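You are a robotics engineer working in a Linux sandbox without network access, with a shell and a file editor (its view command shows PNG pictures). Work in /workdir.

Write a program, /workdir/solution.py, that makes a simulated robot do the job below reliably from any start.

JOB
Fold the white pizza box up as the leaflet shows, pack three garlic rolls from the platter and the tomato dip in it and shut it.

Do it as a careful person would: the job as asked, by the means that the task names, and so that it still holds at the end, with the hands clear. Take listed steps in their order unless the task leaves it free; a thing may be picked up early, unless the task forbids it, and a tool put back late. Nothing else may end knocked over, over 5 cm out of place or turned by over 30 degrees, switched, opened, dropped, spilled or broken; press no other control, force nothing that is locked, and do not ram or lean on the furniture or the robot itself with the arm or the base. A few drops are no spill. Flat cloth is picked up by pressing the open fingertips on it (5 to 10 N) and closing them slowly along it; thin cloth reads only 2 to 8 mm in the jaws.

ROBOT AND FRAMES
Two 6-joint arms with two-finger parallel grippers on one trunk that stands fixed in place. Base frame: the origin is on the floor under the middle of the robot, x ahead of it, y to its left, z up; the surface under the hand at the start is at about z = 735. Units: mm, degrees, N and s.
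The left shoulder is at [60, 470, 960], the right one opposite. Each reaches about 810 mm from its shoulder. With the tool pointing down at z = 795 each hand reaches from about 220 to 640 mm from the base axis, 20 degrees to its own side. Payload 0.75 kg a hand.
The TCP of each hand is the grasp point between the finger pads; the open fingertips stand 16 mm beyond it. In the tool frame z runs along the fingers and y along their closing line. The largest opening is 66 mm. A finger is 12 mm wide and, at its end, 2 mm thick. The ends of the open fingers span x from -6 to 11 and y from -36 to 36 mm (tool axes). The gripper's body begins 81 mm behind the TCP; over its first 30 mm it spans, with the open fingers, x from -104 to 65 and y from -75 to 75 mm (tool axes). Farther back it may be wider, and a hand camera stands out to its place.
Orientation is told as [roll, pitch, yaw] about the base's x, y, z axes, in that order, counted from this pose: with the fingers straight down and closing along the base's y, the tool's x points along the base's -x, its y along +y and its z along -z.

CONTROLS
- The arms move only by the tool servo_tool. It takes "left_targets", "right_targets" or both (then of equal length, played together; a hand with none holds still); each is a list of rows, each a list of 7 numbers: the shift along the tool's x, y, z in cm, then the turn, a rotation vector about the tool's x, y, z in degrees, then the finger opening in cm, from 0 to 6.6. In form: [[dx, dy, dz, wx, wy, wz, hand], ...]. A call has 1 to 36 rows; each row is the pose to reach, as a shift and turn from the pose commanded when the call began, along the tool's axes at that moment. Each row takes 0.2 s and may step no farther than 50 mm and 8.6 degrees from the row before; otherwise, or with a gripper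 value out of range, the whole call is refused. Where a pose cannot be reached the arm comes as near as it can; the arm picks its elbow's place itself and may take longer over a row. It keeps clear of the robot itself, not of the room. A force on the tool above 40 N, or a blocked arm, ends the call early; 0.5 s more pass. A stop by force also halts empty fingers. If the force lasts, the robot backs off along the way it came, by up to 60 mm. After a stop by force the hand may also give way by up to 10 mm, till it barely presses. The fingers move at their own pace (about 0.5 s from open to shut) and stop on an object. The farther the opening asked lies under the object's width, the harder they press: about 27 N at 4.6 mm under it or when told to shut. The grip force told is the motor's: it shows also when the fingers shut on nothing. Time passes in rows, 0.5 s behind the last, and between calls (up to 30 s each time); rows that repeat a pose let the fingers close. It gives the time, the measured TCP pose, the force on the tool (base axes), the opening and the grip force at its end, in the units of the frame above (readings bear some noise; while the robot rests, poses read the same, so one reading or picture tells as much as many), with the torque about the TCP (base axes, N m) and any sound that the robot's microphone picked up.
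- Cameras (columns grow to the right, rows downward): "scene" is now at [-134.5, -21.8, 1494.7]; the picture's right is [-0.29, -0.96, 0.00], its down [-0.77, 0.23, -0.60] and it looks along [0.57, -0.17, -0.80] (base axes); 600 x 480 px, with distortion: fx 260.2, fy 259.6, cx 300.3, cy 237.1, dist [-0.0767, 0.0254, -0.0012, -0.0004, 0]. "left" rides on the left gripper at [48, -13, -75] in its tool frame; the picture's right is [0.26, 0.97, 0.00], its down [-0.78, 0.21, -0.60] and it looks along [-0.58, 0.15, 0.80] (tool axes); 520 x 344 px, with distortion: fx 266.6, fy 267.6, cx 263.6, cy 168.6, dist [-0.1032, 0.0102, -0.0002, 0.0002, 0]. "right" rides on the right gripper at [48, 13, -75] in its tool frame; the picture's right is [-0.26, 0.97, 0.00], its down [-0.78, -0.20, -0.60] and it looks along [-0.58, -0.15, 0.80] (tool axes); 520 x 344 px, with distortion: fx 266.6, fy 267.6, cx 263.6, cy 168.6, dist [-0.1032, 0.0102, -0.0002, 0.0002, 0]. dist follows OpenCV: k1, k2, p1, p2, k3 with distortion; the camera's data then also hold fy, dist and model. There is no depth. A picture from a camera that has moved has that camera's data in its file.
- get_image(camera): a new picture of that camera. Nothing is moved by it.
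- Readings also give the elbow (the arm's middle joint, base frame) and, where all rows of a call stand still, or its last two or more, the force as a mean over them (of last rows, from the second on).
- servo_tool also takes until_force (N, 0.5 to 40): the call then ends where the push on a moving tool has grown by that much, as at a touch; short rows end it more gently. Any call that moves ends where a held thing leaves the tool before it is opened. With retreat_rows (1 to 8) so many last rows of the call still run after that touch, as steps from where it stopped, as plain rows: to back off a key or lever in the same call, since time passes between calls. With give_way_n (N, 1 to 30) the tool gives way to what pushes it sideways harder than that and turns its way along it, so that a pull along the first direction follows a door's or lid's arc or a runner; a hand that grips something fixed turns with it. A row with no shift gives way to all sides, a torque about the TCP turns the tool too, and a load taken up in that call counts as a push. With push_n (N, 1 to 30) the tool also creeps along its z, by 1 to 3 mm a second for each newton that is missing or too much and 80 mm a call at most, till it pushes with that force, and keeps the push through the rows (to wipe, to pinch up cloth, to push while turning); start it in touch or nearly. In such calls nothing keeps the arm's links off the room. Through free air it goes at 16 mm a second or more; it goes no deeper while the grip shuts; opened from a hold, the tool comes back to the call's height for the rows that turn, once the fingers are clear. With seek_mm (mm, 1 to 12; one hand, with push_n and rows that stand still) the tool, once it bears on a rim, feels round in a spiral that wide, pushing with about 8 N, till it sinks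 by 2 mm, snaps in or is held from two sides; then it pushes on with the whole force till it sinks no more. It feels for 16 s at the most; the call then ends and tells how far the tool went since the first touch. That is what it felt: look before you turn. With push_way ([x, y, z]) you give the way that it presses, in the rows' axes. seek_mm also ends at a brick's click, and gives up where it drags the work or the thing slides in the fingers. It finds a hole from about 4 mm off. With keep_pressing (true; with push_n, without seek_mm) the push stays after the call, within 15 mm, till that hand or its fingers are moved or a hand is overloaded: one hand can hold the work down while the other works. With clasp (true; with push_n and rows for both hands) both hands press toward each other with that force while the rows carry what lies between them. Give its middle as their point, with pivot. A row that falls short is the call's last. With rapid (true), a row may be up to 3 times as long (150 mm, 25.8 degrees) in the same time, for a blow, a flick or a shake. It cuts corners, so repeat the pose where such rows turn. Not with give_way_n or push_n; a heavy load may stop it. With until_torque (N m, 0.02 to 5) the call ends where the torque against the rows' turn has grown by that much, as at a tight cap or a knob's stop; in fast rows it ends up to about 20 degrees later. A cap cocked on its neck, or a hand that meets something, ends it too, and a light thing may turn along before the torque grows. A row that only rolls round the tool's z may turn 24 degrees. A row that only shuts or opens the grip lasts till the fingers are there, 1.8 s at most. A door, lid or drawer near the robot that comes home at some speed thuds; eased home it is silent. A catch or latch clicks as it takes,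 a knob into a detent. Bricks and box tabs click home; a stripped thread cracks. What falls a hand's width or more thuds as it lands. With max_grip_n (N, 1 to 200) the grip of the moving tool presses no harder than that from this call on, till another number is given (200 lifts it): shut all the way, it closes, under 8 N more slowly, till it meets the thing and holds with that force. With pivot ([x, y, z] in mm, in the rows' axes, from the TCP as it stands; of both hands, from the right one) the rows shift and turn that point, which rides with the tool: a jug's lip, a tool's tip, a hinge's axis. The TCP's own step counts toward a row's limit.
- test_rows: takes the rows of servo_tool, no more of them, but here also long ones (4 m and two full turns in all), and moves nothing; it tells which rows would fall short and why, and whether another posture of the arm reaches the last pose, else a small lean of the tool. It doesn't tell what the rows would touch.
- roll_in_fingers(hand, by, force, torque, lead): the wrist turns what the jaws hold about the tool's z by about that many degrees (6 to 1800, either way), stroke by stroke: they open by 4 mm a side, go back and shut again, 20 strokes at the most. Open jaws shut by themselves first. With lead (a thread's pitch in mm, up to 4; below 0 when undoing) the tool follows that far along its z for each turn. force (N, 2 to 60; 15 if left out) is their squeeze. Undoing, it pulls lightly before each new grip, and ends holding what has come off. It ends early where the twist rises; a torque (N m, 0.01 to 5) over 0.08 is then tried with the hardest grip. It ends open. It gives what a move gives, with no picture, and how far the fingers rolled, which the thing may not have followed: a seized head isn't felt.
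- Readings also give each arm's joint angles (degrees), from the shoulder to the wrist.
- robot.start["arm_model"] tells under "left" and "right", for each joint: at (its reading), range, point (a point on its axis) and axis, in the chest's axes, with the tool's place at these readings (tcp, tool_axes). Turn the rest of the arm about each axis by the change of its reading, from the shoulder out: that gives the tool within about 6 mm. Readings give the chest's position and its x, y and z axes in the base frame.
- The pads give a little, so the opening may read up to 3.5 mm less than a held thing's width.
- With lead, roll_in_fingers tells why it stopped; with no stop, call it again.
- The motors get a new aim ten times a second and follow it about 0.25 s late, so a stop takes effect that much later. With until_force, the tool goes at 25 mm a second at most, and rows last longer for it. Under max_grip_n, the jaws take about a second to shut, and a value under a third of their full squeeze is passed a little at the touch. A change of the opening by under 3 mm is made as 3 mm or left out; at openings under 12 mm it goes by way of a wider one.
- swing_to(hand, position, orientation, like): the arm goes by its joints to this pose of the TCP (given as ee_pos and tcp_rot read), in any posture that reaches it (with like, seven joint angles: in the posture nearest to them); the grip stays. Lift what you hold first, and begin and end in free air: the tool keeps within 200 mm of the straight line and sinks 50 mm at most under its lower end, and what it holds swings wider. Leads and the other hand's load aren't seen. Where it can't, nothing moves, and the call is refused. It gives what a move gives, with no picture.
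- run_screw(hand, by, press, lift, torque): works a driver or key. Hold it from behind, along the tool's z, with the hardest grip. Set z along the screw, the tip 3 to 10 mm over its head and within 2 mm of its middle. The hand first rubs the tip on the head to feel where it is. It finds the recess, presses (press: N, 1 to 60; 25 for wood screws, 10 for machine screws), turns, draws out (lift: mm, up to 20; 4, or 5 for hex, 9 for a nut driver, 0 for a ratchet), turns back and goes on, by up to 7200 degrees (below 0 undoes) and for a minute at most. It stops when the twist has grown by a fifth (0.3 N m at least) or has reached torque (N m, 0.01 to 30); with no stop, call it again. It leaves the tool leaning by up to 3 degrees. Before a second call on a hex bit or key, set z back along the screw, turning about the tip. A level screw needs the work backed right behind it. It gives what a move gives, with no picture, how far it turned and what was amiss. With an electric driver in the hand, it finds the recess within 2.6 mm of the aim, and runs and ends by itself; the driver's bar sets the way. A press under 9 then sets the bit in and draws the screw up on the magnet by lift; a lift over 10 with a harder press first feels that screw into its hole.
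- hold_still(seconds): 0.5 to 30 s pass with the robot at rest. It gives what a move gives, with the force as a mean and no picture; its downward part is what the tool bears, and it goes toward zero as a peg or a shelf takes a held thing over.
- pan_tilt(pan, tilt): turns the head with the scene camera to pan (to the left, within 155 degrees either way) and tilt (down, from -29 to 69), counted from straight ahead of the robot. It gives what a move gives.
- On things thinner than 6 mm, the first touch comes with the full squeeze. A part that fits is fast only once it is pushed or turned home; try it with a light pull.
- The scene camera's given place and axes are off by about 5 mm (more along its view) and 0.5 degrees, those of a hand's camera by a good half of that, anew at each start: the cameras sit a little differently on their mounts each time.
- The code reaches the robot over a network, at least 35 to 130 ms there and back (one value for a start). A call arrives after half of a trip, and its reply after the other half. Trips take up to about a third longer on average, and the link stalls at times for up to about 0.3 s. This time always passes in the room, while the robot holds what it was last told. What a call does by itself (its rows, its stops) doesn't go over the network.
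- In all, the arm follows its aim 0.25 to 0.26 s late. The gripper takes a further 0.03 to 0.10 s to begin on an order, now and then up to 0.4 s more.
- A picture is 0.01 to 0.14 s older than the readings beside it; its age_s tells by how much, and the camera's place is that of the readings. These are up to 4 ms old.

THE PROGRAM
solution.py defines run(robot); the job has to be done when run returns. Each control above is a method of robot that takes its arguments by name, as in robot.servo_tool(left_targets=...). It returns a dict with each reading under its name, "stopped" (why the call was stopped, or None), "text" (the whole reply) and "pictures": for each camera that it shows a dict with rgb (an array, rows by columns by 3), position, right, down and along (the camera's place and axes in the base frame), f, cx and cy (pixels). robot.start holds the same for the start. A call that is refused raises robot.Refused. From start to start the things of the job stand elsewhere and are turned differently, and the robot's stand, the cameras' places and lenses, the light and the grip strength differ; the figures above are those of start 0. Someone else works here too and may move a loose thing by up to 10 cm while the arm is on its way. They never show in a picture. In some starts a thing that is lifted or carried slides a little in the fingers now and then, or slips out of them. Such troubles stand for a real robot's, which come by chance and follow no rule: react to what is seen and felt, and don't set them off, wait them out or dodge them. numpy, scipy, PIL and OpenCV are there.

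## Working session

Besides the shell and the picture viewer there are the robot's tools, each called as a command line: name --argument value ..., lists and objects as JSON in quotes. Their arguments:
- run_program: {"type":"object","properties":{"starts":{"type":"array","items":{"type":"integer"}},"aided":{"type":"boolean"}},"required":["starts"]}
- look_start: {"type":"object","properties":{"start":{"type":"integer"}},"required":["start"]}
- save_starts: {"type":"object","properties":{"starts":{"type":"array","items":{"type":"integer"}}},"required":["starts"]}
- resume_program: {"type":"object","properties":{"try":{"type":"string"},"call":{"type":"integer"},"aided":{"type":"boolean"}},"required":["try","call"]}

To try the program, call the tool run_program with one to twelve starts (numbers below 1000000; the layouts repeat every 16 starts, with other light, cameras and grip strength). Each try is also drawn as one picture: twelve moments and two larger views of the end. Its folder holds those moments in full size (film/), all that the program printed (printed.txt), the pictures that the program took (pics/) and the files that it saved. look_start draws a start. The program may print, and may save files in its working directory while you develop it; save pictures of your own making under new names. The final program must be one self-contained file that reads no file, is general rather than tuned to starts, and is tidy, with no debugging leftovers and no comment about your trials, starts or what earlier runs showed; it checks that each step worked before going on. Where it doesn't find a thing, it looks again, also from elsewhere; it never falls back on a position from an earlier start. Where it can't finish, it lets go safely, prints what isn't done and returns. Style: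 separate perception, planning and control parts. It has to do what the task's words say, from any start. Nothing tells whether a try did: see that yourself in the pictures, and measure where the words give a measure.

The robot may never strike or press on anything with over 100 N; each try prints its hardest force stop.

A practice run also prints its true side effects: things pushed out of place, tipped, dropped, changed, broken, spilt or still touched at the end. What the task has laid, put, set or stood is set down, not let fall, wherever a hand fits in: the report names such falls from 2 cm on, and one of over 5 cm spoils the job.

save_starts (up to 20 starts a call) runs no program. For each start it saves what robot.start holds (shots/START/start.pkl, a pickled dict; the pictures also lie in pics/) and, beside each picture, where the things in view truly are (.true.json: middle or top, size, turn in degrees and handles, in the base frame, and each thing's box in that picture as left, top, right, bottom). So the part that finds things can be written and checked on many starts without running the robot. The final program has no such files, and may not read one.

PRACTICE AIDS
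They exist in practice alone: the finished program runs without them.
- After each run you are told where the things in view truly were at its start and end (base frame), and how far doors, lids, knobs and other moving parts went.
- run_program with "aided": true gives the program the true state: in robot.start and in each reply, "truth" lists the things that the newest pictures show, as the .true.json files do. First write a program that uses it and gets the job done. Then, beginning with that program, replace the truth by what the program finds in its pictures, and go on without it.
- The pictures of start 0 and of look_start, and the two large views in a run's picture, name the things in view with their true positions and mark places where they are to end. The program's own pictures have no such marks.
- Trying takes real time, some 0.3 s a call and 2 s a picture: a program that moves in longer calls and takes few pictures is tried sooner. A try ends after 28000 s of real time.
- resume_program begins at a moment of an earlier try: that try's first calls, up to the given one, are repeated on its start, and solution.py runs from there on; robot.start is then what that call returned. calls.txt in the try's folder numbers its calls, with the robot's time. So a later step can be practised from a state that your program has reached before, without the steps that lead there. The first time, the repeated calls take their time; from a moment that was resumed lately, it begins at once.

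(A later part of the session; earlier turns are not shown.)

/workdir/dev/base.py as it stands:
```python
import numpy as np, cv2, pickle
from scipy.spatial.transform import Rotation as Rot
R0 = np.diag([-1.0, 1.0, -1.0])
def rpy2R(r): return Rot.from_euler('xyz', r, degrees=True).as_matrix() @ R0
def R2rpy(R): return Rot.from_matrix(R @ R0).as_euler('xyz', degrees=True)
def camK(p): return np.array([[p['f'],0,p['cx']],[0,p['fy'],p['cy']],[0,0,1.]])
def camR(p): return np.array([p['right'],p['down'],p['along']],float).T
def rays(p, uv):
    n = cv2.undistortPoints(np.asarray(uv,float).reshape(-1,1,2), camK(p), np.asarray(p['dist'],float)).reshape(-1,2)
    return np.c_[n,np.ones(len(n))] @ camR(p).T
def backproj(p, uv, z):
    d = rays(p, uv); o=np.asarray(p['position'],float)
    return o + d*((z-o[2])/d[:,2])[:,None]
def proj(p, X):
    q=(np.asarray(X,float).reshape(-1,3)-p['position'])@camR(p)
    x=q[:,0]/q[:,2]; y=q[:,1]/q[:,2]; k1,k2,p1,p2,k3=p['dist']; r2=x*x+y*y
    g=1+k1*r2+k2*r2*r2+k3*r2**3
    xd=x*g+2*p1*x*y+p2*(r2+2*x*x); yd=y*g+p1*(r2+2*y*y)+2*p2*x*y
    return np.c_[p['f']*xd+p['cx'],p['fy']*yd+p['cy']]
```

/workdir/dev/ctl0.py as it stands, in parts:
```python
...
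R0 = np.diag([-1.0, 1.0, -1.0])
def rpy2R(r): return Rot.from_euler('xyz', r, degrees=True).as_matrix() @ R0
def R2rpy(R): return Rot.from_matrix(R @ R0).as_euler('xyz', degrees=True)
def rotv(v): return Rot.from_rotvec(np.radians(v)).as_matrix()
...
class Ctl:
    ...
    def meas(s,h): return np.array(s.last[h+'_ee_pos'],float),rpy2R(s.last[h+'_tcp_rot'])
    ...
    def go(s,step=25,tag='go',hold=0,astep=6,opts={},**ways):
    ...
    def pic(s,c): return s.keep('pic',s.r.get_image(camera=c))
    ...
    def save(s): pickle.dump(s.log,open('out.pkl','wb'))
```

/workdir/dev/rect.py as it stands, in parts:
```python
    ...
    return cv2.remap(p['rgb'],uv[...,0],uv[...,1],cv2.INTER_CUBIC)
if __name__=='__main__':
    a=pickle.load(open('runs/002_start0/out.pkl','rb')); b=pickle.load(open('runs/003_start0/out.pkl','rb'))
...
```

run_program --starts '[0]' --aided true

```text
start 0: the program crashed; ended at 2 s after 4 calls; force stops 0; side effects: none; picture: runs/004_start0/film.png
truly, at the start (base frame, mm): white pizza box middle [453.0, 157.0, 736.0], turned -179.0 degrees; garlic roll middle [451.0, -365.0, 760.0], turned -172.0 degrees; white pizza box inside top [453.0, 155.0, 738.0], turned -179.0 degrees; garlic roll middle [519.0, -407.0, 760.0], turned -132.0 degrees; garlic roll middle [384.0, -322.0, 760.0], turned 148.0 degrees; tomato dip middle [587.0, -450.0, 760.0], turned -122.0 degrees; white pizza box right back ear middle [346.0, 48.0, 736.0], turned to 0.0 degrees (shut 90.0, open 0.0); platter middle [485.0, -386.0, 741.0], turned -122.0 degrees; white pizza box right lid wing middle [358.0, -59.0, 736.0], turned to 0.0 degrees (shut 90.0, open 0.0); white pizza box right side middle [345.0, 156.0, 736.0], turned to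 -0.0 degrees (shut 90.0, open 0.0); white pizza box back wall middle [454.0, 49.0, 736.0], turned to -0.0 degrees (shut 90.0, open 0.0); white pizza box lid middle [455.0, -54.0, 736.0], turned to 0.0 degrees (shut 90.0, open 0.0); white pizza box lid flap middle [456.0, -153.0, 736.0], turned to 0.0 degrees (shut 90.0, open 0.0); white pizza box right front ear middle [344.0, 263.0, 736.0], turned to -0.0 degrees (shut 90.0, open 0.0); white pizza box left back ear middle [562.0, 50.0, 736.0], turned to 0.0 degrees (shut 90.0, open 0.0); white pizza box left lid wing middle [553.0, -57.0, 736.0], turned to 0.0 degrees (shut 90.0, open 0.0)
truly, at the end (base frame, mm): white pizza box middle [453.0, 157.0, 736.0], turned -179.0 degrees; garlic roll middle [451.0, -365.0, 760.0], turned -172.0 degrees; white pizza box inside top [453.0, 155.0, 738.0], turned -179.0 degrees; garlic roll middle [519.0, -407.0, 760.0], turned -132.0 degrees; garlic roll middle [384.0, -322.0, 760.0], turned 148.0 degrees; tomato dip middle [587.0, -450.0, 760.0], turned -122.0 degrees; white pizza box right back ear middle [346.0, 48.0, 736.0], turned to 0.0 degrees (shut 90.0, open 0.0); white pizza box right lid wing middle [358.0, -59.0, 736.0], turned to 0.0 degrees (shut 90.0, open 0.0); white pizza box back wall middle [454.0, 49.0, 736.0], turned to -0.0 degrees (shut 90.0, open 0.0); white pizza box right side middle [345.0, 156.0, 736.0], turned to -0.0 degrees (shut 90.0, open 0.0); white pizza box lid middle [455.0, -54.0, 736.0], turned to 0.0 degrees (shut 90.0, open 0.0); white pizza box lid flap middle [456.0, -153.0, 736.0], turned to 0.0 degrees (shut 90.0, open 0.0); white pizza box left back ear middle [562.0, 50.0, 736.0], turned to 0.0 degrees (shut 90.0, open 0.0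); white pizza box left lid wing middle [553.0, -57.0, 736.0], turned to 0.0 degrees (shut 90.0, open 0.0); white pizza box right front ear middle [344.0, 263.0, 736.0], turned to -0.0 degrees (shut 90.0, open 0.0); platter middle [485.0, -386.0, 741.0], turned -122.0 degrees
truly, parts that move: white pizza box right back ear turns from 90 (shut) to 0 (open) degrees: 0 at the start, 0 to 0 on the way, 0 at the end; white pizza box right lid wing turns from 90 (shut) to 0 (open) degrees: 0 at the start, 0 to 0 on the way, 0 at the end; white pizza box right side turns from 90 (shut) to 0 (open) degrees: -0 at the start, -0 to -0 on the way, -0 at the end; white pizza box back wall turns from 90 (shut) to 0 (open) degrees: -0 at the start, -0 to -0 on the way, -0 at the end; white pizza box lid turns from 90 (shut) to 0 (open) degrees: 0 at the start, 0 to 0 on the way, 0 at the end; white pizza box lid flap turns from 90 (shut) to 0 (open) degrees: 0 at the start, 0 to 0 on the way, 0 at the end; white pizza box right front ear turns from 90 (shut) to 0 (open) degrees: -0 at the start, -0 to -0 on the way, -0 at the end; white pizza box left back ear turns from 90 (shut) to 0 (open) degrees: 0 at the start, 0 to 0 on the way, 0 at the end
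left hand would fall short: row 2 (row 2: the arm is stretched; short by 712.0 mm and 0.0 degrees; no clear posture reaches the last pose from here)
time: 2.1
left_ee_pos: [349.6, 31.1, 944.9]
left_tcp_rot: [0.4, 0.3, 0.3]
left_force: [-0.4, -0.5, 1.0]
left_mean force: [0.15, -0.51, 1.3]
left_wrist_torque: [0.05, 0.04, 0.03]
left_gripper_width: 66.0
left_grip_force: 0.1
left_joint angles: [56.6, 37.1, 0.0, 56.5, 0.0, 87.0, 56.8]
left_elbow: [185.9, 279.0, 1163.0]
right_ee_pos: [390.4, -362.3, 1043.5]
right_tcp_rot: [-0.4, 1.0, 0.1]
right_force: [-0.6, 0.5, -0.1]
right_mean force: [0.25, 0.1, -0.11]
right_wrist_torque: [0.01, 0.04, 0.0]
right_gripper_width: 66.0
right_grip_force: 0.0
right_joint angles: [18.1, -1.4, 0.0, 94.9, 0.0, 87.7, 17.9]
right_elbow: [110.0, -453.9, 1261.1]
left joints allow a turn about the tool's z of: [230.0, -110.0]
chest position: [0.1, 0.0, 960.0]
chest axes: [[1.0, 0.0, 0.0], [0.0, 1.0, 0.0], [0.0, 0.0, 1.0]]
head pan, tilt: [-16.8, 53.5] dict_keys(['stopped', 'text', 'time', 'left_ee_pos', 'left_tcp_rot', 'left_force', 'left_mean force', 'left_wrist_torque', 'left_gripper_width', 'left_grip_force', 'left_joint angles', 'left_elbow', 'right_ee_pos', 'right_tcp_rot', 'right_force', 'right_mean force', 'right_wrist_torque', 'right_gripper_width', 'right_grip_force', 'right_joint angles', 'right_elbow', "left joints allow a turn about the tool's z of", 'chest position', 'chest axes', 'head pan, tilt', 'truth', 'pictures']) dict_keys([])
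Traceback (most recent call last):
  File "solution.py", line 56, in run
    c.swing('right',[350,-110,960],rpy2R([0,0,90])@rotv([0,-53,0]).T); c.show('right'); c.pic('right'); c.pic('scene')
    ~~~~~~~^^^^^^^^^^^^^^^^^^^^^^^^^^^^^^^^^^^^^^^^^^^^^^^^^^^^^^^^^^
  File "solution.py", line 19, in swing
    r=s.r.swing_to(hand=h,position=list(map(float,p)),orientation=list(map(float,R2rpy(R))))
Refused: it found no way there; nothing moved
```

```bash
cd /workdir; d=$(ls -d runs/* | tail -1); cut -c1-260 $d/printed.txt; ls $d/pics/*.png
```

```text
left hand would fall short: row 2 (row 2: the arm is stretched; short by 712.0 mm and 0.0 degrees; no clear posture reaches the last pose from here)
time: 2.1
left_ee_pos: [349.6, 31.1, 944.9]
left_tcp_rot: [0.4, 0.3, 0.3]
left_force: [-0.4, -0.5, 1.0]
left_mean force: [0.15, -0.51, 1.3]
left_wrist_torque: [0.05, 0.04, 0.03]
left_gripper_width: 66.0
left_grip_force: 0.1
left_joint angles: [56.6, 37.1, 0.0, 56.5, 0.0, 87.0, 56.8]
left_elbow: [185.9, 279.0, 1163.0]
right_ee_pos: [390.4, -362.3, 1043.5]
right_tcp_rot: [-0.4, 1.0, 0.1]
right_force: [-0.6, 0.5, -0.1]
right_mean force: [0.25, 0.1, -0.11]
right_wrist_torque: [0.01, 0.04, 0.0]
right_gripper_width: 66.0
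right_grip_force: 0.0
right_joint angles: [18.1, -1.4, 0.0, 94.9, 0.0, 87.7, 17.9]
right_elbow: [110.0, -453.9, 1261.1]
left joints allow a turn about the tool's z of: [230.0, -110.0]
chest position: [0.1, 0.0, 960.0]
chest axes: [[1.0, 0.0, 0.0], [0.0, 1.0, 0.0], [0.0, 0.0, 1.0]]
head pan, tilt: [-16.8, 53.5] dict_keys(['stopped', 'text', 'time', 'left_ee_pos', 'left_tcp_rot', 'left_force', 'left_mean force', 'left_wrist_torque', 'left_gripper_width', 'left_grip_force', 'left_joint angles', 'left_elbow', 'right_ee_pos', 'right_tcp_rot'
Traceback (most recent call last):
  File "solution.py", line 56, in run
    c.swing('right',[350,-110,960],rpy2R([0,0,90])@rotv([0,-53,0]).T); c.show('right'); c.pic('right'); c.pic('scene')
    ~~~~~~~^^^^^^^^^^^^^^^^^^^^^^^^^^^^^^^^^^^^^^^^^^^^^^^^^^^^^^^^^^
  File "solution.py", line 19, in swing
    r=s.r.swing_to(hand=h,position=list(map(float,p)),orientation=list(map(float,R2rpy(R))))
Refused: it found no way there; nothing moved
runs/004_start0/pics/000_left.png
runs/004_start0/pics/000_right.png
runs/004_start0/pics/000_scene.png
```

```bash
cd /workdir; cat > dev/kin.py <<'EOF'
import numpy as np
from scipy.spatial.transform import Rotation as Rot
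class Kin:
    J=[0,1,3,4,5,6]
    def __init__(s,m,chest=(0,0,960)):
        s.at=np.array(m['at'])[s.J]; s.rng=np.array(m['range'])[s.J]
        s.pt=np.array(m['point'])[s.J]+chest; a=np.array(m['axis'])[s.J]; s.ax=a/np.linalg.norm(a,axis=1)[:,None]
        s.p=np.array(m['tcp'])+chest; s.R=Rot.from_matrix(np.array(m['tool_axes']).T).as_matrix()
    def fk(s,q,full=False):
        R=np.eye(3); t=np.zeros(3); P=[];A=[]
        Rs=Rot.from_rotvec(s.ax*np.radians(q-s.at)[:,None]).as_matrix()
        for i in range(6):
            P.append(R@s.pt[i]+t); A.append(R@s.ax[i])
            t=t+R@(s.pt[i]-Rs[i]@s.pt[i]); R=R@Rs[i]
        p=R@s.p+t
        if full: return p,R@s.R,np.array(P),np.array(A)
        return p,R@s.R
    def jac(s,q):
        p,R,P,A=s.fk(q,True)
        return p,R,np.r_[np.cross(A,p-P).T,A.T]
    def ik(s,p,R,q0,it=60):
        q=np.array(q0,float); W=np.array([1,1,1,200,200,200.])
        for i in range(it):
            pc,Rc,J=s.jac(q); e=np.r_[p-pc,Rot.from_matrix(R@Rc.T).as_rotvec()]*W
            if np.linalg.norm(e)<0.05: break
            J=J*W[:,None]; dq=np.linalg.solve(J.T@J+25*np.eye(6),J.T@e); dq*=min(1,0.4/np.abs(dq).max())
            q=np.clip(q+np.degrees(dq),s.rng[:,0],s.rng[:,1])
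        return q,np.linalg.norm(e)
EOF
python3 - <<'EOF'
import sys; sys.path.insert(0,'dev')
from ctl0 import *; from kin import *
d=pickle.load(open('shots/0/start.pkl','rb'))
K={h:Kin(d['arm_model'][h]) for h in ('left','right')}
print(K['left'].fk(np.array([56.6, 37.1, 56.5, 0.0, 87.0, 56.8]))[0])
for p,R in [([350,-110,960],rpy2R([0,0,90])@rotv([0,-53,0]).T),([350,-110,960],rpy2R([0,0,90])@rotv([0,-53,0])),([350,-110,960],rpy2R([0,0,90])@rotv([0,-40,0]))]:
    print(R[:,2],K['right'].ik(np.array(p),R,K['right'].at))
EOF
```

```text
[349.5  31.  944.7]
[-0.  -0.8 -0.6] (array([ 61.2,  70. ,   2. , -43. , 126. , -57.9]), np.float64(72.98806743627708))
[ 0.   0.8 -0.6] (array([  34.7,    8.6,  115.4,   69.4,   44.5, -103.4]), np.float64(0.00011461995929296288))
[ 0.   0.6 -0.8] (array([ 38.6,   8.5, 108.2,  44.8,  45.3, -78.8]), np.float64(0.007750019028337329))
```

```bash
cd /workdir; sed -i 's/@rotv(\[0,-53,0\]).T/@rotv([0,-53,0])/; s/; print(r\[.text.\]\[-900:\], r.keys(), r.get(.pictures.,{}).keys())//' dev/e1.py; sed -i '/print(robot.test_rows(left_targets=\[\[0,0,1,/d' dev/e1.py; cat dev/ctl0.py dev/e1.py > solution.py; echo 'def _x(): pass' >> solution.py
```

```text
(no output)
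```

run_program --starts '[0]' --aided true

```text
start 0: the program ran to its end; ended at 86 s after 69 calls; force stops 2, the hardest at 43 N; side effects: none; picture: runs/005_start0/film.png
truly, at the start (base frame, mm): white pizza box middle [453.0, 157.0, 736.0], turned -179.0 degrees; garlic roll middle [451.0, -365.0, 760.0], turned -172.0 degrees; white pizza box inside top [453.0, 155.0, 738.0], turned -179.0 degrees; garlic roll middle [519.0, -407.0, 760.0], turned -132.0 degrees; garlic roll middle [384.0, -322.0, 760.0], turned 148.0 degrees; tomato dip middle [587.0, -450.0, 760.0], turned -122.0 degrees; white pizza box right back ear middle [346.0, 48.0, 736.0], turned to 0.0 degrees (shut 90.0, open 0.0); platter middle [485.0, -386.0, 741.0], turned -122.0 degrees; white pizza box right lid wing middle [358.0, -59.0, 736.0], turned to 0.0 degrees (shut 90.0, open 0.0); white pizza box right side middle [345.0, 156.0, 736.0], turned to -0.0 degrees (shut 90.0, open 0.0); white pizza box back wall middle [454.0, 49.0, 736.0], turned to -0.0 degrees (shut 90.0, open 0.0); white pizza box lid middle [455.0, -54.0, 736.0], turned to 0.0 degrees (shut 90.0, open 0.0); white pizza box lid flap middle [456.0, -153.0, 736.0], turned to 0.0 degrees (shut 90.0, open 0.0); white pizza box right front ear middle [344.0, 263.0, 736.0], turned to -0.0 degrees (shut 90.0, open 0.0); white pizza box left back ear middle [562.0, 50.0, 736.0], turned to 0.0 degrees (shut 90.0, open 0.0); white pizza box left lid wing middle [553.0, -57.0, 736.0], turned to 0.0 degrees (shut 90.0, open 0.0)
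truly, at the end (base frame, mm): white pizza box middle [453.0, 157.0, 736.0], turned -179.0 degrees; garlic roll middle [451.0, -365.0, 760.0], turned -172.0 degrees; white pizza box inside top [453.0, 155.0, 738.0], turned -179.0 degrees; garlic roll middle [519.0, -407.0, 760.0], turned -132.0 degrees; garlic roll middle [384.0, -322.0, 760.0], turned 148.0 degrees; white pizza box inner wall middle [452.0, 324.0, 736.0], turned to -0.0 degrees (shut 90.0, open 0.0); white pizza box wall top middle [452.0, 295.0, 736.0], turned to -0.0 degrees (shut 90.0, open 0.0); white pizza box right front ear middle [344.0, 263.0, 736.0], turned to -0.0 degrees (shut 90.0, open 0.0); white pizza box front wall middle [452.0, 265.0, 736.0], turned to -0.0 degrees (shut 90.0, open 0.0); white pizza box left front ear middle [560.0, 265.0, 736.0], turned to -0.0 degrees (shut 90.0, open 0.0); white pizza box right side middle [345.0, 156.0, 736.0], turned to -0.0 degrees (shut 90.0, open 0.0); white pizza box lid flap middle [456.0, -153.0, 736.0], turned to 0.0 degrees (shut 90.0, open 0.0); white pizza box left side middle [561.0, 158.0, 736.0], turned to -0.0 degrees (shut 90.0, open 0.0); white pizza box right lid wing middle [358.0, -59.0, 736.0], turned to 0.0 degrees (shut 90.0, open 0.0); platter middle [485.0, -386.0, 741.0], turned -122.0 degrees; white pizza box lid middle [455.0, -54.0, 736.0], turned to 0.0 degrees (shut 90.0, open 0.0)
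truly, parts that move: white pizza box right back ear turns from 90 (shut) to 0 (open) degrees: 0 at the start, 0 to 0 on the way, 0 at the end; white pizza box right lid wing turns from 90 (shut) to 0 (open) degrees: 0 at the start, 0 to 0 on the way, 0 at the end; white pizza box right side turns from 90 (shut) to 0 (open) degrees: -0 at the start, -0 to -0 on the way, -0 at the end; white pizza box back wall turns from 90 (shut) to 0 (open) degrees: -0 at the start, -0 to -0 on the way, -0 at the end; white pizza box lid turns from 90 (shut) to 0 (open) degrees: 0 at the start, 0 to 0 on the way, 0 at the end; white pizza box lid flap turns from 90 (shut) to 0 (open) degrees: 0 at the start, 0 to 0 on the way, 0 at the end; white pizza box right front ear turns from 90 (shut) to 0 (open) degrees: -0 at the start, -0 to -0 on the way, -0 at the end; white pizza box left back ear turns from 90 (shut) to 0 (open) degrees: 0 at the start, 0 to 0 on the way, 0 at the end
6 26.8] rot [-0.   0.1  0.4] F [-3.9  1.2  0.3] w 0.0
 left cmd [420. 420. 770.] err [-3.7  1.3 27. ] rot [-0.   0.2  0.4] F [-2.4  0.9  0.4] w 0.0
 left cmd [418. 420. 770.] err [-1.5  1.4 27. ] rot [-0.   0.1  0.4] F [ 0.   0.1 -0.2] w 0.0
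 left cmd [416. 420. 770.] err [ 0.7  1.4 27. ] rot [0.  0.  0.4] F [ 0.2 -0.5 -0.4] w 0.0
 left cmd [414. 420. 770.] err [-0.8  1.6 24.7] rot [-0.   0.3  0.4] F [ 1.6  0.4 -1.2] w 0.0
 left cmd [412. 420. 770.] err [-1.   2.1 23.6] rot [0.1 0.5 0.4] F [ 2.6  0.2 -1.1] w 0.0
 left cmd [410. 420. 770.] err [-2.1  2.6 22.4] rot [0.1 0.7 0.4] F [ 2.8 -1.  -1.9] w 0.0
 left cmd [405. 420. 770.] err [-1.7  3.  22.4] rot [0.1 0.7 0.4] F [ 2.5 -1.5 -2.4] w 0.0
 left cmd [400. 420. 770.] err [-1.4  3.8 22.2] rot [0.1 0.6 0.4] F [ 2.2 -0.1 -1.5] w 0.0
 left cmd [400. 420. 740.] err [ 2.1  3.2 29.6] rot [-0.1 -0.4  0.4] F [ 0.7 -0.2  1.7] w 0.0
 left cmd [400. 418. 740.] err [ 1.3  3.8 29.4] rot [-0.1 -0.4  0.3] F [ 1.1 -0.3  0.8] w 0.0
 left cmd [400. 416. 740.] err [ 1.2  4.4 29.1] rot [-0.1 -0.3  0.3] F [-1.2  0.   0.5] w 0.0
 left cmd [400. 414. 740.] err [ 0.7  4.3 28.8] rot [-0.1 -0.3  0.3] F [-0.2  0.3 -0.1] w 0.0
 left cmd [400. 412. 740.] err [ 0.   4.1 27.8] rot [-0.1 -0.2  0.3] F [-0.2  0.9  0.9] w 0.0
 left cmd [400. 410. 740.] err [-0.3  4.3 28. ] rot [-0.1 -0.2  0.3] F [0.  0.  0.5] w 0.0
 left cmd [400. 405. 740.] err [-1.5  4.3 27.5] rot [ 0.  -0.1  0.3] F [-1.9  1.6  2. ] w 0.0
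 left cmd [400. 400. 740.] err [-2.6  4.9 27.4] rot [-0.   0.1  0.3] F [-3.   0.6  0.3] w 0.0
 left cmd [400. 390. 740.] err [-2.5  5.1 27.2] rot [-0.   0.1  0.4] F [-2.1  1.6  0.8] w 0.0
 left cmd [400. 390. 800.] err [-5.7  4.5 19. ] rot [0.2 1.2 0.4] F [-0.9  0.3 -2.4] w 0.0
STOPPED go stopped in row 16 (left hand): the force on the tool changed by as much as was asked; the commanded pose now lies on the row's line, as far along as the tool got
 left cmd [400. 390. 720.] err [ 1.7  2.7 31.4] rot [-0.1 -0.4  0.3] F [ 0.1 -0.2  4.6] w 0.0
time: 83.4
left_ee_pos: [401.7, 392.7, 751.4]
left_tcp_rot: [-0.1, -0.4, 0.3]
left_force: [0.1, -0.2, 4.6]
left_wrist_torque: [-0.02, 0.04, 0.0]
left_gripper_width: 0.0
left_grip_force: 0.1
left_joint angles: [12.7, 26.2, 0.0, 120.8, 0.1, 32.6, 13.0]
left_elbow: [240.9, 428.8, 1203.0]
right_ee_pos: 
 left cmd [400. 390. 720.] err [ 1.7  2.7 31.5] rot [-0.1 -0.3  0.4] F [ 1.8 -0.5  0.2] w 0.0
every row is in reach
 left cmd [400. 390. 780.] err [-6.1  4.7 25.1] rot [0.2 1.2 0.4] F [-0.3  0.6 -2.9] w 0.0
```

```bash
cd /workdir; d=$(ls -d runs/* | tail -1); cut -c1-160 $d/printed.txt | head -42; ls $d/pics/*.png | xargs -n1 basename | tr '\n' ' '
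```

```text
 right cmd [ 350. -110.  960.] err [ 1.  -1.9 -3.3] rot [-0.8  0.3 -0.1] F [0.4 0.4 1. ] w 66.0
 left cmd [350.  30. 950.] err [ 0.3  1.2 -6. ] rot [0.5 0.3 0.4] F [0.4 0.2 1.2] w 66.0
 left cmd [350.  30. 950.] err [-0.1  1.8 -6.6] rot [0.6 0.4 0.3] F [ 0.3 -0.5  0.7] w 39.9
 left cmd [350.  30. 950.] err [-0.8  2.8 -8.3] rot [1.1 0.7 0.2] F [-2.   4.3 -0.5] w 20.1
 left cmd [350.  30. 950.] err [-0.6  2.3 -8.5] rot [0.9 0.7 0.2] F [-0.1 -0.6  0.4] w 0.0
 left cmd [400. 420. 850.] err [-1.7 -1.1 -1.7] rot [0.2 0.3 0.1] F [-0.1 -1.   1.5] w 0.0
 left cmd [400. 420. 800.] err [-1.2 -1.  -1.8] rot [ 0.2  0.3 -0. ] F [ 0.5 -0.4  1.4] w 0.0
 left cmd [400. 420. 780.] err [-1.4 -1.2 -1.8] rot [ 0.1  0.2 -0. ] F [1.  0.4 1.3] w 0.0
 left cmd [400. 420. 770.] err [-1.6 -1.  -1.1] rot [ 0.1  0.2 -0. ] F [ 1.  -0.4  1.5] w 0.0
 left cmd [400. 420. 765.] err [-1.9 -1.2 -1.9] rot [ 0.1  0.3 -0. ] F [ 0.9 -0.2  1.3] w 0.0
 left cmd [400. 420. 760.] err [-2.1 -0.9 -1.9] rot [ 0.1  0.3 -0. ] F [ 1.  -1.2  2.1] w 0.0
 left cmd [400. 420. 755.] err [-2.2 -0.9 -2.1] rot [ 0.1  0.3 -0. ] F [0.7 0.2 1.8] w 0.0
 left cmd [400. 420. 750.] err [-2.4 -0.9  1.1] rot [ 0.1  0.3 -0. ] F [-2.1  0.5 11.7] w 0.0
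 left cmd [400. 420. 745.] err [-2.2 -0.7  6. ] rot [ 0.1  0.2 -0. ] F [-7.1  1.6 26.9] w 0.0
STOPPED go stopped in row 3 (left hand): the force on the tool passed its limit at 43 N (the readings are from after the stop); the commanded pose is now the me
 left cmd [400. 420. 740.] err [-1.8  2.4 11.3] rot [0.2 0.3 0.4] F [-0.2  0.3  3.3] w 0.0
 left cmd [400. 420. 735.] err [-1.5  2.2 16.2] rot [0.1 0.2 0.4] F [-5.3  3.1 13. ] w 0.0
 left cmd [400. 420. 730.] err [-1.3  2.4 21.1] rot [0.1 0.1 0.4] F [-10.1   3.7  27.3] w 0.0
STOPPED go stopped in row 3 (left hand): the force on the tool passed its limit at 41 N (the readings are from after the stop); the commanded pose is now the me
 left cmd [400. 420. 725.] err [-1.6  2.3 26.3] rot [0.1 0.2 0.4] F [-0.5  0.1  6.8] w 0.0
 left cmd [400. 420. 730.] err [-3.5  2.4 21.7] rot [0.1 0.7 0.5] F [ 1.1  0.2 -1.7] w 0.0
 left cmd [400. 420. 735.] err [-3.3  2.6 21.4] rot [0.1 0.7 0.5] F [ 1.2  0.7 -2.7] w 0.0
 left cmd [400. 420. 740.] err [-3.4  2.3 21.3] rot [0.1 0.8 0.5] F [ 0.7  0.1 -2.3] w 0.0
 left cmd [400. 420. 745.] err [-3.7  2.5 21.2] rot [0.1 0.8 0.5] F [ 0.8 -0.2 -2.3] w 0.0
 left cmd [400. 420. 750.] err [-3.7  2.5 21.2] rot [0.1 0.8 0.5] F [ 1.1 -0.6 -1.6] w 0.0
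 left cmd [400. 420. 755.] err [-4.1  2.6 21.5] rot [0.1 0.9 0.5] F [ 1.1 -0.6 -2.7] w 0.0
 left cmd [400. 420. 760.] err [-4.   2.6 20.8] rot [0.1 0.8 0.5] F [ 0.7 -0.1 -2.2] w 0.0
 left cmd [400. 420. 770.] err [-5.4  2.7 20.5] rot [0.1 1.  0.5] F [ 1.4 -1.  -1.6] w 0.0
 left cmd [402. 420. 770.] err [-6.   2.7 21.7] rot [0.1 1.  0.5] F [ 0.8  0.5 -1.8] w 0.0
 left cmd [404. 420. 770.] err [-5.8  2.5 22.9] rot [0.1 0.8 0.5] F [-1.3  0.1 -0.4] w 0.0
 left cmd [406. 420. 770.] err [-4.   1.8 25.1] rot [-0.   0.4  0.5] F [-2.9 -0.7 -0.1] w 0.0
 left cmd [408. 420. 770.] err [-3.8  1.5 26.4] rot [-0.   0.2  0.5] F [-2.2  0.4  0.9] w 0.0
 left cmd [410. 420. 770.] err [-4.2  1.3 26.8] rot [-0.   0.1  0.4] F [-1.6  0.2  0.7] w 0.0
 left cmd [415. 420. 770.] err [-3.4  1.6 26.8] rot [-0.   0.1  0.4] F [-3.9  1.2  0.3] w 0.0
 left cmd [420. 420. 770.] err [-3.7  1.3 27. ] rot [-0.   0.2  0.4] F [-2.4  0.9  0.4] w 0.0
 left cmd [418. 420. 770.] err [-1.5  1.4 27. ] rot [-0.   0.1  0.4] F [ 0.   0.1 -0.2] w 0.0
 left cmd [416. 420. 770.] err [ 0.7  1.4 27. ] rot [0.  0.  0.4] F [ 0.2 -0.5 -0.4] w 0.0
 left cmd [414. 420. 770.] err [-0.8  1.6 24.7] rot [-0.   0.3  0.4] F [ 1.6  0.4 -1.2] w 0.0
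 left cmd [412. 420. 770.] err [-1.   2.1 23.6] rot [0.1 0.5 0.4] F [ 2.6  0.2 -1.1] w 0.0
 left cmd [410. 420. 770.] err [-2.1  2.6 22.4] rot [0.1 0.7 0.4] F [ 2.8 -1.  -1.9] w 0.0
 left cmd [405. 420. 770.] err [-1.7  3.  22.4] rot [0.1 0.7 0.4] F [ 2.5 -1.5 -2.4] w 0.0
 left cmd [400. 420. 770.] err [-1.4  3.8 22.2] rot [0.1 0.6 0.4] F [ 2.2 -0.1 -1.5] w 0.0
000_left.png 000_right.png 000_scene.png 004_right.png 005_scene.png 007_left.png 009_left.png 011_left.png 014_left.png 015_right.png 017_right.png 020_right.png 
```

```bash
cd /workdir; python3 -c "
from PIL import Image
import numpy as np, glob
d='runs/005_start0/pics/'
f=['004_right','015_right','017_right','020_right','009_left','014_left']
ims=[np.array(Image.open(d+n+'.png').convert('RGB').rotate(180)).astype(float) for n in f]
ims=[(255*(i/255)**0.6).astype(np.uint8) for i in ims]
Image.fromarray(np.vstack([np.hstack(ims[:3]),np.hstack(ims[3:])])).save('tmp/a.jpg',quality=90)
"; grep STOPPED runs/005_start0/printed.txt | head -1
```

```text
STOPPED go stopped in row 3 (left hand): the force on the tool passed its limit at 43 N (the readings are from after the stop); the commanded pose is now the measured one
```

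View /workdir/tmp/a.jpg

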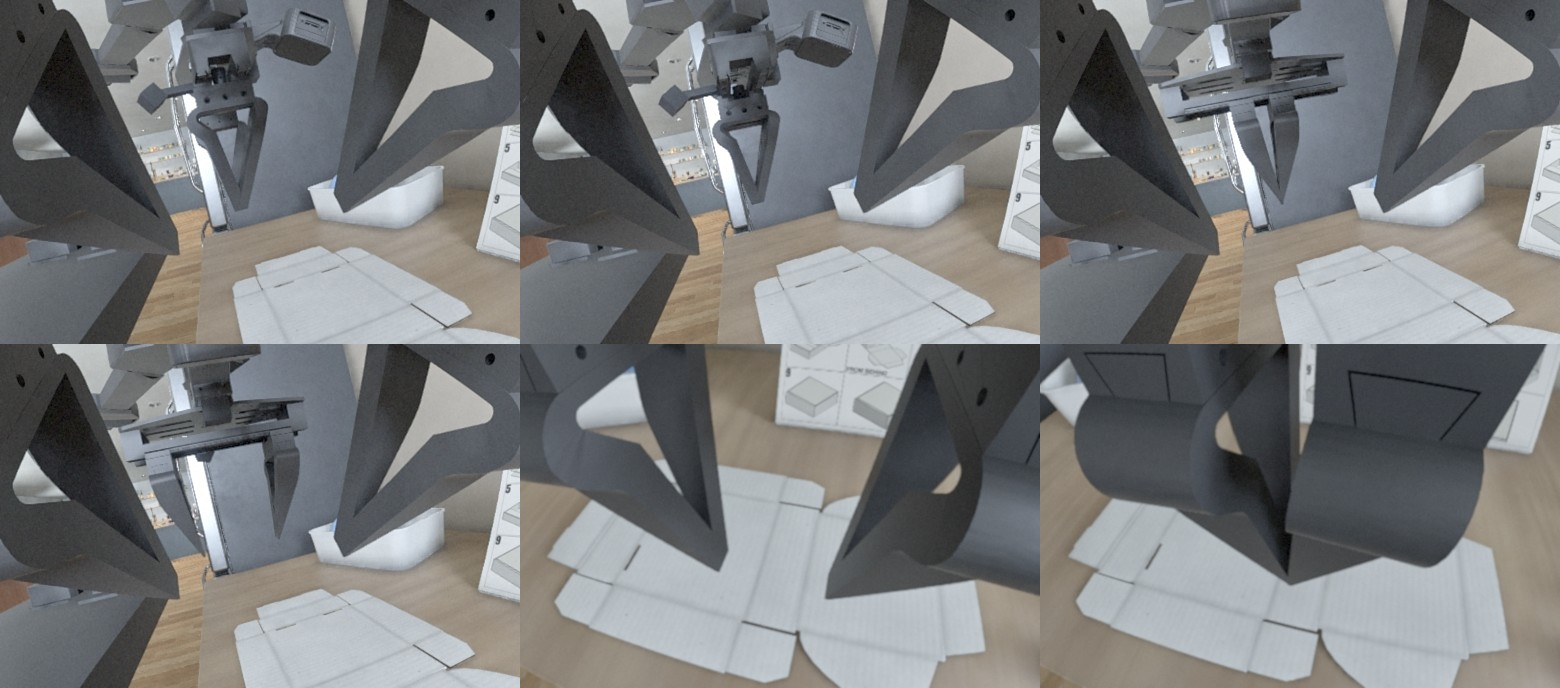

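```bash
cd /workdir; cat > dev/g1.py <<'EOF'
import sys; sys.path.insert(0,'dev')
from base import *
from PIL import Image
L=pickle.load(open('runs/005_start0/out.pkl','rb'))
out=[];last=None;k=0
for tag,cmd,r in L:
    if 'left_ee_pos' in r: last=r
    if tag=='pic' and 'right' in r['pictures']:
        k+=1
        if k in (2,4):
            p=r['pictures']['right']; R=rpy2R(last['left_tcp_rot']); t=np.array(last['left_ee_pos'])
            s=2.6; a=np.arange(-130,130,1/s); z=np.arange(-210,40,1/s); A,Z=np.meshgrid(a,z)
            P=np.c_[A.ravel(),0*A.ravel(),Z.ravel()] if k==2 else np.c_[0*A.ravel(),A.ravel(),Z.ravel()]
            uv=proj(p,P@R.T+t).astype(np.float32).reshape(*A.shape,2)
            im=cv2.remap(p['rgb'],uv[...,0],uv[...,1],cv2.INTER_CUBIC); im=(255*(im/255)**0.55).astype(np.uint8)
            for v in range(-120,130,20):
                cv2.line(im,(int((v+130)*s),0),(int((v+130)*s),im.shape[0]),(255,255,0) if v else (255,0,0),1); cv2.putText(im,str(v),(int((v+130)*s)+2,12),0,.4,(255,0,0))
            for v in range(-200,40,20):
                cv2.line(im,(0,int((v+210)*s)),(im.shape[1],int((v+210)*s)),(255,255,0) if v else (255,0,0),1); cv2.putText(im,str(v),(2,int((v+210)*s)-2),0,.4,(255,0,0))
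            out.append(im)
Image.fromarray(np.hstack(out)).save('tmp/a.jpg',quality=90)
EOF
python3 dev/g1.py
```

```text
(no output)
```

View /workdir/tmp/a.jpg

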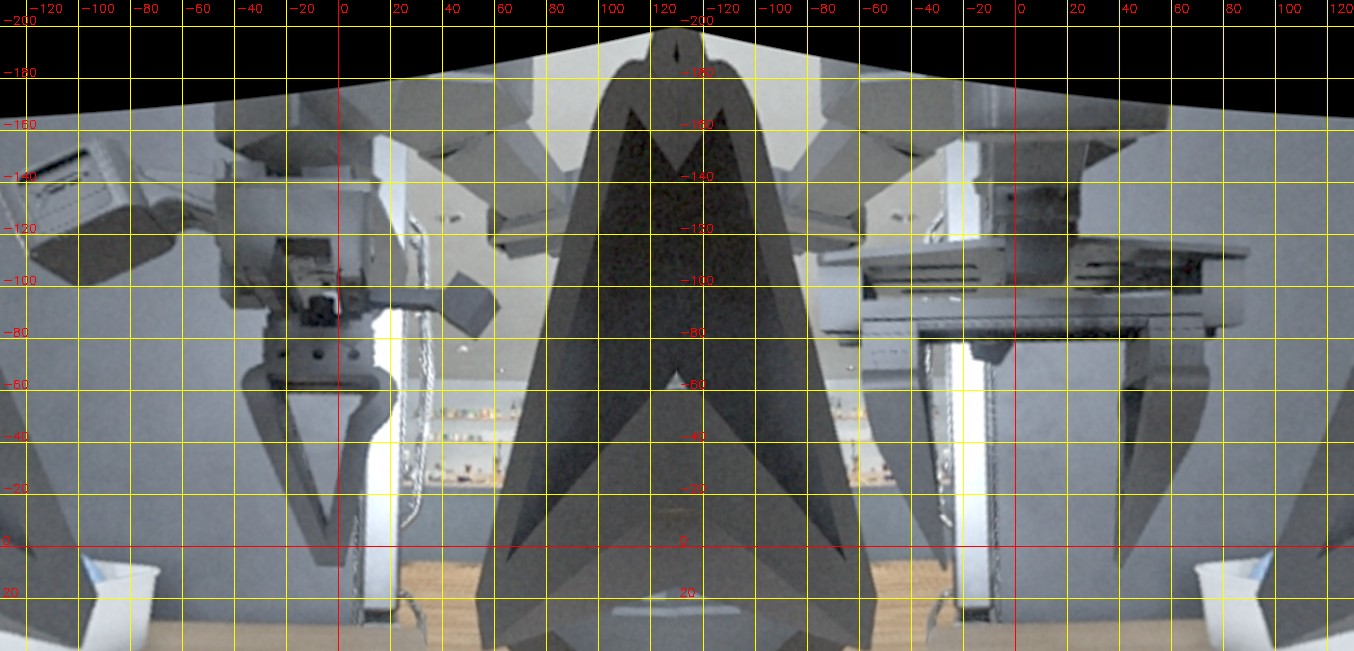

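```bash
cd /workdir
cat > dev/ctl1.py <<'EOF'
def unit(v): v=np.array(v,float); return v/np.linalg.norm(v)
def Rz(a): return rotv([0,0,a])
def tool(yaw,pitch=0,roll=0):
    """yaw: heading the tool points to when pitched; pitch>0 points the fingers that way; roll>0 points them to the heading's left"""
    return Rz(yaw)@rotv([roll,0,0])@rotv([0,-pitch,0])@R0
def lean(yaw,lx,ly):
    """vertical tool with given yaw, then leaned so that fingers point toward (lx,ly) degrees"""
    return rotv([ly,-lx,0])@Rz(yaw)@R0
SHORT={'right side':'Sn','left side':'Sf','right front ear':'Efn','left front ear':'Eff','right back ear':'Ebn','left back ear':'Ebf','front wall':'F','wall top':'T','inner wall':'I','back wall':'B','lid':'L','right lid wing':'Wn','left lid wing':'Wf','lid flap':'P'}
def truth_state(r):
    st={}
    for t in r.get('truth',[]):
        n=t['name']
        if n=='white pizza box': st['c']=t['centre']; st['psi']=(t['yaw']+360)%360-180; st['tilt']=t['tilt']
        elif n[16:] in SHORT: st[SHORT[n[16:]]]=t['now']
    return st
def fmt(st): return ' '.join(f'{k}={v:.0f}' if not isinstance(v,list) else f'{k}={[int(x) for x in v]}' for k,v in st.items() if k in('c','psi') or abs(v)>0.6)
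class Exp(Ctl):
    def __init__(s,robot):
        super().__init__(robot); s.bias={h:np.zeros(3) for h in s.cmd}; s.st={}
    def look(s,tag='',cam='scene'):
        r=s.pic(cam); st=truth_state(r); s.st.update(st)
        if 'c' in st: s.B=(Rz(st['psi']),np.array([*st['c'][:2],735.]))
        print(tag,'|',fmt(st))
    def keep(s,tag,r):
        super().keep(tag,r)
        if r.get('stopped') and 'measured one' in r['stopped']:
            for h in s.cmd:
                if h+' hand' in r['stopped']: s.cmd[h]=(*s.meas(h),s.cmd[h][2])
        return r
    def W(s,h,p,R,g,f=0):
        """waypoint from fingertip f (-1,0,1) at p (box frame)"""
        Rw=s.B[0]@R; off=np.array([2,f*g/2,16.])
        return (s.B[0]@np.array(p,float)+s.B[1]-Rw@off-s.bias[h],Rw,g)
    def tip(s,h,f=0):
        p,R=s.meas(h); g=s.last[h+'_gripper_width']
        return s.B[0].T@(p+R@np.array([2,f*g/2,16.])-s.B[1])
    def rebias(s,h): s.bias[h]=s.meas(h)[0]-s.cmd[h][0]
    def mv(s,h,pts,R,g,f=0,step=25,hold=0,say=None,**opts):
        Rs=R if isinstance(R,list) else [R]*len(pts)
        r=s.go(step=step,hold=hold,opts=opts,tag=say or 'go',**{h:[s.W(h,p,Q,g,f) for p,Q in zip(pts,Rs)]})
        if say is not None: print(say,h[0],'tip',s.tip(h,f),'F',s.B[0].T@np.array(s.last[h+'_force']),'|',fmt(truth_state(r)), r.get('sound',''))
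        return r
    def hover(s,h,p,R,g,f=0,say=None):
        s.mv(h,[p],R,g,f); s.rebias(h); s.mv(h,[p],R,g,f,say=say)
EOF
cat > dev/dry.py <<'EOF'
import sys,json,runpy; sys.path.insert(0,'dev')
from ctl0 import *; from kin import Kin
class Fake:
    class Refused(Exception): pass
    def __init__(s,n):
        s.start=pickle.load(open(f'shots/{n}/start.pkl','rb'))
        s.tr=json.load(open(f'shots/{n}/pics/000_scene.true.json'))['things']; s.start['truth']=s.tr
        s.K={h:Kin(s.start['arm_model'][h]) for h in('left','right')}; s.q={h:s.K[h].at.copy() for h in s.K}
        s.c={h:[np.array(s.start[h+'_ee_pos']),rpy2R(s.start[h+'_tcp_rot']),66] for h in s.K}; s.n=0
    def rep(s):
        r=dict(s.start); r['pictures']={}
        for h in s.K:
            r[h+'_ee_pos']=list(s.c[h][0]); r[h+'_tcp_rot']=list(R2rpy(s.c[h][1])); r[h+'_gripper_width']=s.c[h][2]; r[h+'_joint angles']=list(np.insert(s.q[h],2,0))
        return r
    def servo_tool(s,left_targets=None,right_targets=None,**k):
        s.n+=1
        for h,rows in (('left',left_targets),('right',right_targets)):
            if not rows: continue
            p0,Ra,_=s.c[h]; worst=0; w=999
            for r in rows:
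                p=p0+Ra@np.array(r[:3])*10; R=Ra@rotv(r[3:6]); s.q[h],e=s.K[h].ik(p,R,s.q[h]); worst=max(worst,e); w=min(w,abs(s.q[h][4]))
            s.c[h]=[p,R,rows[-1][6]*10]
            if worst>1 or w<8 or s.q[h][2]<22: print('  !! call',s.n,h,'ik err %.0f'%worst,'q',s.q[h],file=sys.stderr)
        return s.rep()
    def swing_to(s,hand,position,orientation,**k):
        s.c[hand][:2]=np.array(position),rpy2R(orientation); s.q[hand],e=s.K[hand].ik(*s.c[hand][:2],s.q[hand])
        if e>1: print('  !! swing',hand,e,file=sys.stderr)
        return s.rep()
    def get_image(s,camera): return dict(stopped=None,text='',truth=s.tr,pictures={camera:s.start['pictures'][camera]})
    def hold_still(s,seconds): return s.rep()
    def pan_tilt(s,**k): return s.rep()
if __name__=='__main__':
    import os,io,contextlib
    f=Fake(int(sys.argv[1])); g=runpy.run_path('solution.py'); os.chdir('tmp')
    with contextlib.redirect_stdout(io.StringIO()): g['run'](f)
    print('dry ok',f.n,'calls')
EOF
cat > dev/e2.py <<'EOF'
def run(robot):
    c=Exp(robot); c.look('start')
    RH=tool(70,35)
    c.go(left=[(c.meas('left')[0]+[0,200,20],None,None)]); c.look('start')
    c.hover('right',[0,-45,25],RH,0,say='hover')
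    c.mv('right',[[0,-45,-8]],RH,0,step=5,hold=1,say='hold')
    RL=tool(-90,20,30)
    c.mv('left',[[-150,45,120]],RL,66,-1)
    c.hover('left',[-150,45,20],RL,66,-1,say='hover')
    c.mv('left',[[-150,45,-3]],RL,66,-1,step=5,say='down')
    for p in ([-140,45,-3],[-135,45,-3],[-132,45,-3],[-129,45,-3],[-128,45,2],[-127,45,8],[-125,45,16],[-118,45,24],[-105,45,30],[-95,45,33],[-85,45,35]):
        c.mv('left',[p],RL,66,-1,step=3,say=str(p))
    c.look('90?'); c.pic('right')
    c.mv('left',[[-130,45,50]],RL,66,-1,step=8,say='back'); c.look('back')
    c.mv('left',[[-100,45,35],[-70,45,35]],RL,66,-1,step=5,say='over'); c.look('over'); c.pic('right')
    c.mv('left',[[-120,45,40]],RL,66,-1,step=8,say='back'); c.look('back')
    c.keep('w',robot.hold_still(seconds=10)); c.look('10s')
    c.save()
EOF
cat > mk.sh <<'EOF'
cat dev/ctl0.py dev/ctl1.py dev/$1.py > solution.py; echo "print('.'*3000)" >/dev/null; python3 dev/dry.py ${2:-3}
EOF
sh mk.sh e2 3; python3 -c "
import sys; sys.path.insert(0,'dev')
exec(open('solution.py').read())
R=tool(-90,20,30); print(R.T)"
```

```text
dry ok 22 calls
[[ 0.2  0.9 -0.3]
 [ 0.9  0.   0.5]
 [ 0.5 -0.3 -0.8]]
```

run_program --starts '[3]' --aided true

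```text
start 3: the program ran to its end; ended at 49 s after 32 calls; force stops 0; side effects: pizza box is still touched; picture: runs/006_start3/film.png
truly, at the start (base frame, mm): white pizza box middle [389.0, 80.0, 736.0], turned -159.0 degrees; garlic roll middle [288.0, -295.0, 760.0], turned 174.0 degrees; white pizza box inside top [390.0, 78.0, 738.0], turned -159.0 degrees; garlic roll middle [447.0, -312.0, 760.0], turned -106.0 degrees; garlic roll middle [368.0, -303.0, 760.0], turned -146.0 degrees; tomato dip middle [527.0, -320.0, 760.0], turned -96.0 degrees; white pizza box right back ear middle [326.0, -59.0, 736.0], turned to 0.0 degrees (shut 90.0, open 0.0); white pizza box right side middle [288.0, 41.0, 736.0], turned to -0.0 degrees (shut 90.0, open 0.0); white pizza box back wall middle [428.0, -22.0, 736.0], turned to -0.0 degrees (shut 90.0, open 0.0); white pizza box right lid wing middle [374.0, -156.0, 736.0], turned to 0.0 degrees (shut 90.0, open 0.0); white pizza box right front ear middle [250.0, 142.0, 736.0], turned to -0.0 degrees (shut 90.0, open 0.0); white pizza box lid middle [464.0, -118.0, 736.0], turned to 0.0 degrees (shut 90.0, open 0.0); white pizza box front wall middle [351.0, 181.0, 736.0], turned to -0.0 degrees (shut 90.0, open 0.0); white pizza box wall top middle [341.0, 209.0, 736.0], turned to -0.0 degrees (shut 90.0, open 0.0); white pizza box left back ear middle [528.0, 17.0, 736.0], turned to 0.0 degrees (shut 90.0, open 0.0); white pizza box left side middle [491.0, 118.0, 736.0], turned to -0.0 degrees (shut 90.0, open 0.0)
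truly, at the end (base frame, mm): white pizza box middle [395.0, 87.0, 736.0], turned -159.0 degrees; garlic roll middle [288.0, -295.0, 760.0], turned 174.0 degrees; white pizza box inside top [395.0, 86.0, 738.0], turned -159.0 degrees; garlic roll middle [447.0, -312.0, 760.0], turned -106.0 degrees; garlic roll middle [368.0, -303.0, 760.0], turned -146.0 degrees; tomato dip middle [527.0, -320.0, 760.0], turned -96.0 degrees; white pizza box back wall middle [433.0, -14.0, 736.0], turned to 0.0 degrees (shut 90.0, open 0.0); white pizza box left side middle [496.0, 125.0, 737.0], turned to 0.0 degrees (shut 90.0, open 0.0); white pizza box left back ear middle [534.0, 24.0, 737.0], turned to 0.0 degrees (shut 90.0, open 0.0); white pizza box right side middle [293.0, 49.0, 737.0], turned to 0.0 degrees (shut 90.0, open 0.0); white pizza box right back ear middle [331.0, -51.0, 737.0], turned to 0.0 degrees (shut 90.0, open 0.0); white pizza box right front ear middle [256.0, 150.0, 737.0], turned to 0.0 degrees (shut 90.0, open 0.0); white pizza box lid middle [469.0, -111.0, 736.0], turned to -0.0 degrees (shut 90.0, open 0.0); white pizza box front wall middle [357.0, 189.0, 736.0], turned to -0.0 degrees (shut 90.0, open 0.0); white pizza box wall top middle [346.0, 217.0, 736.0], turned to -0.0 degrees (shut 90.0, open 0.0); white pizza box left lid wing middle [561.0, -80.0, 737.0], turned to 0.0 degrees (shut 90.0, open 0.0)
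truly, parts that move: white pizza box right back ear turns from 90 (shut) to 0 (open) degrees: 0 at the start, 0 to 0 on the way, 0 at the end; white pizza box right side turns from 90 (shut) to 0 (open) degrees: -0 at the start, -0 to -0 on the way, 0 at the end; white pizza box back wall turns from 90 (shut) to 0 (open) degrees: -0 at the start, -0 to -0 on the way, 0 at the end; white pizza box right lid wing turns from 90 (shut) to 0 (open) degrees: 0 at the start, 0 to 0 on the way, 0 at the end; white pizza box right front ear turns from 90 (shut) to 0 (open) degrees: -0 at the start, -0 to -0 on the way, 0 at the end; white pizza box lid turns from 90 (shut) to 0 (open) degrees: 0 at the start, 0 to 0 on the way, -0 at the end; white pizza box front wall turns from 90 (shut) to 0 (open) degrees: -0 at the start, -0 to -0 on the way, -0 at the end; white pizza box wall top turns from 90 (shut) to 0 (open) degrees: -0 at the start, -0 to -0 on the way, -0 at the end
start | c=[389, 80, 736] psi=21
start | c=[389, 80, 736] psi=21
hover r tip [ -0.5 -44.7  25.1] F [-5.  -2.4  1.9] | c=[389, 80, 736] psi=21 
hold r tip [  6.6 -39.7   3.9] F [-5.8 -3.3 10.2] | c=[393, 85, 736] psi=20 
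hover l tip [-149.6   40.9   70.4] F [-0.5 -0.1  1.6] | c=[394, 86, 736] psi=20 
down l tip [-149.5   41.    70.1] F [-0.5 -1.1  1.7] | c=[394, 86, 736] psi=20 
[-140, 45, -3] l tip [-140.3   40.7   68.7] F [-1.6 -1.2  0.6] | c=[394, 86, 736] psi=20 
[-135, 45, -3] l tip [-135.8   40.7   68.3] F [-0.8 -1.1  0.5] | c=[394, 86, 736] psi=20 
[-132, 45, -3] l tip [-133.    41.    67.7] F [-0.5 -1.1  0.5] | c=[394, 86, 736] psi=20 
[-129, 45, -3] l tip [-130.3   41.6   67.1] F [-1.1 -0.6 -1.3] | c=[394, 86, 736] psi=20 
[-128, 45, 2] l tip [-130.3   43.6   67. ] F [-0.6 -2.3 -2.7] | c=[394, 86, 736] psi=20 
[-127, 45, 8] l tip [-127.5   44.8   71.2] F [-0.1 -1.5 -2.4] | c=[394, 86, 736] psi=20 
[-125, 45, 16] l tip [-125.7   46.6   78.1] F [ 0.1 -1.  -2.2] | c=[394, 86, 736] psi=20 
[-118, 45, 24] l tip [-118.6   46.6   86.2] F [-1.1 -1.8 -2.7] | c=[394, 86, 736] psi=20 
[-105, 45, 30] l tip [-106.2   48.5   91.4] F [-0.9 -0.9 -2.2] | c=[394, 86, 736] psi=20 
[-95, 45, 33] l tip [-96.3  49.1  93.2] F [-0.2  0.6 -3. ] | c=[394, 87, 736] psi=20 
[-85, 45, 35] l tip [-85.5  49.3  95.1] F [-0.1  0.1 -2.9] | c=[394, 87, 736] psi=20 
90? | c=[394, 87, 736] psi=20
back l tip [-126.9   43.4  114.8] F [ 1.  -3.2 -1.2] | c=[394, 87, 736] psi=20 
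back | c=[394, 87, 736] psi=20
over l tip [-70.6  44.8 104.5] F [-0.3  1.5  1.3] | c=[394, 87, 736] psi=20 
over | c=[394, 87, 736] psi=20
back l tip [-117.    44.9  104.9] F [ 0.3 -3.  -1.3] | c=[394, 87, 736] psi=20 
back | c=[394, 87, 736] psi=20
10s | c=[395, 87, 736] psi=21
```

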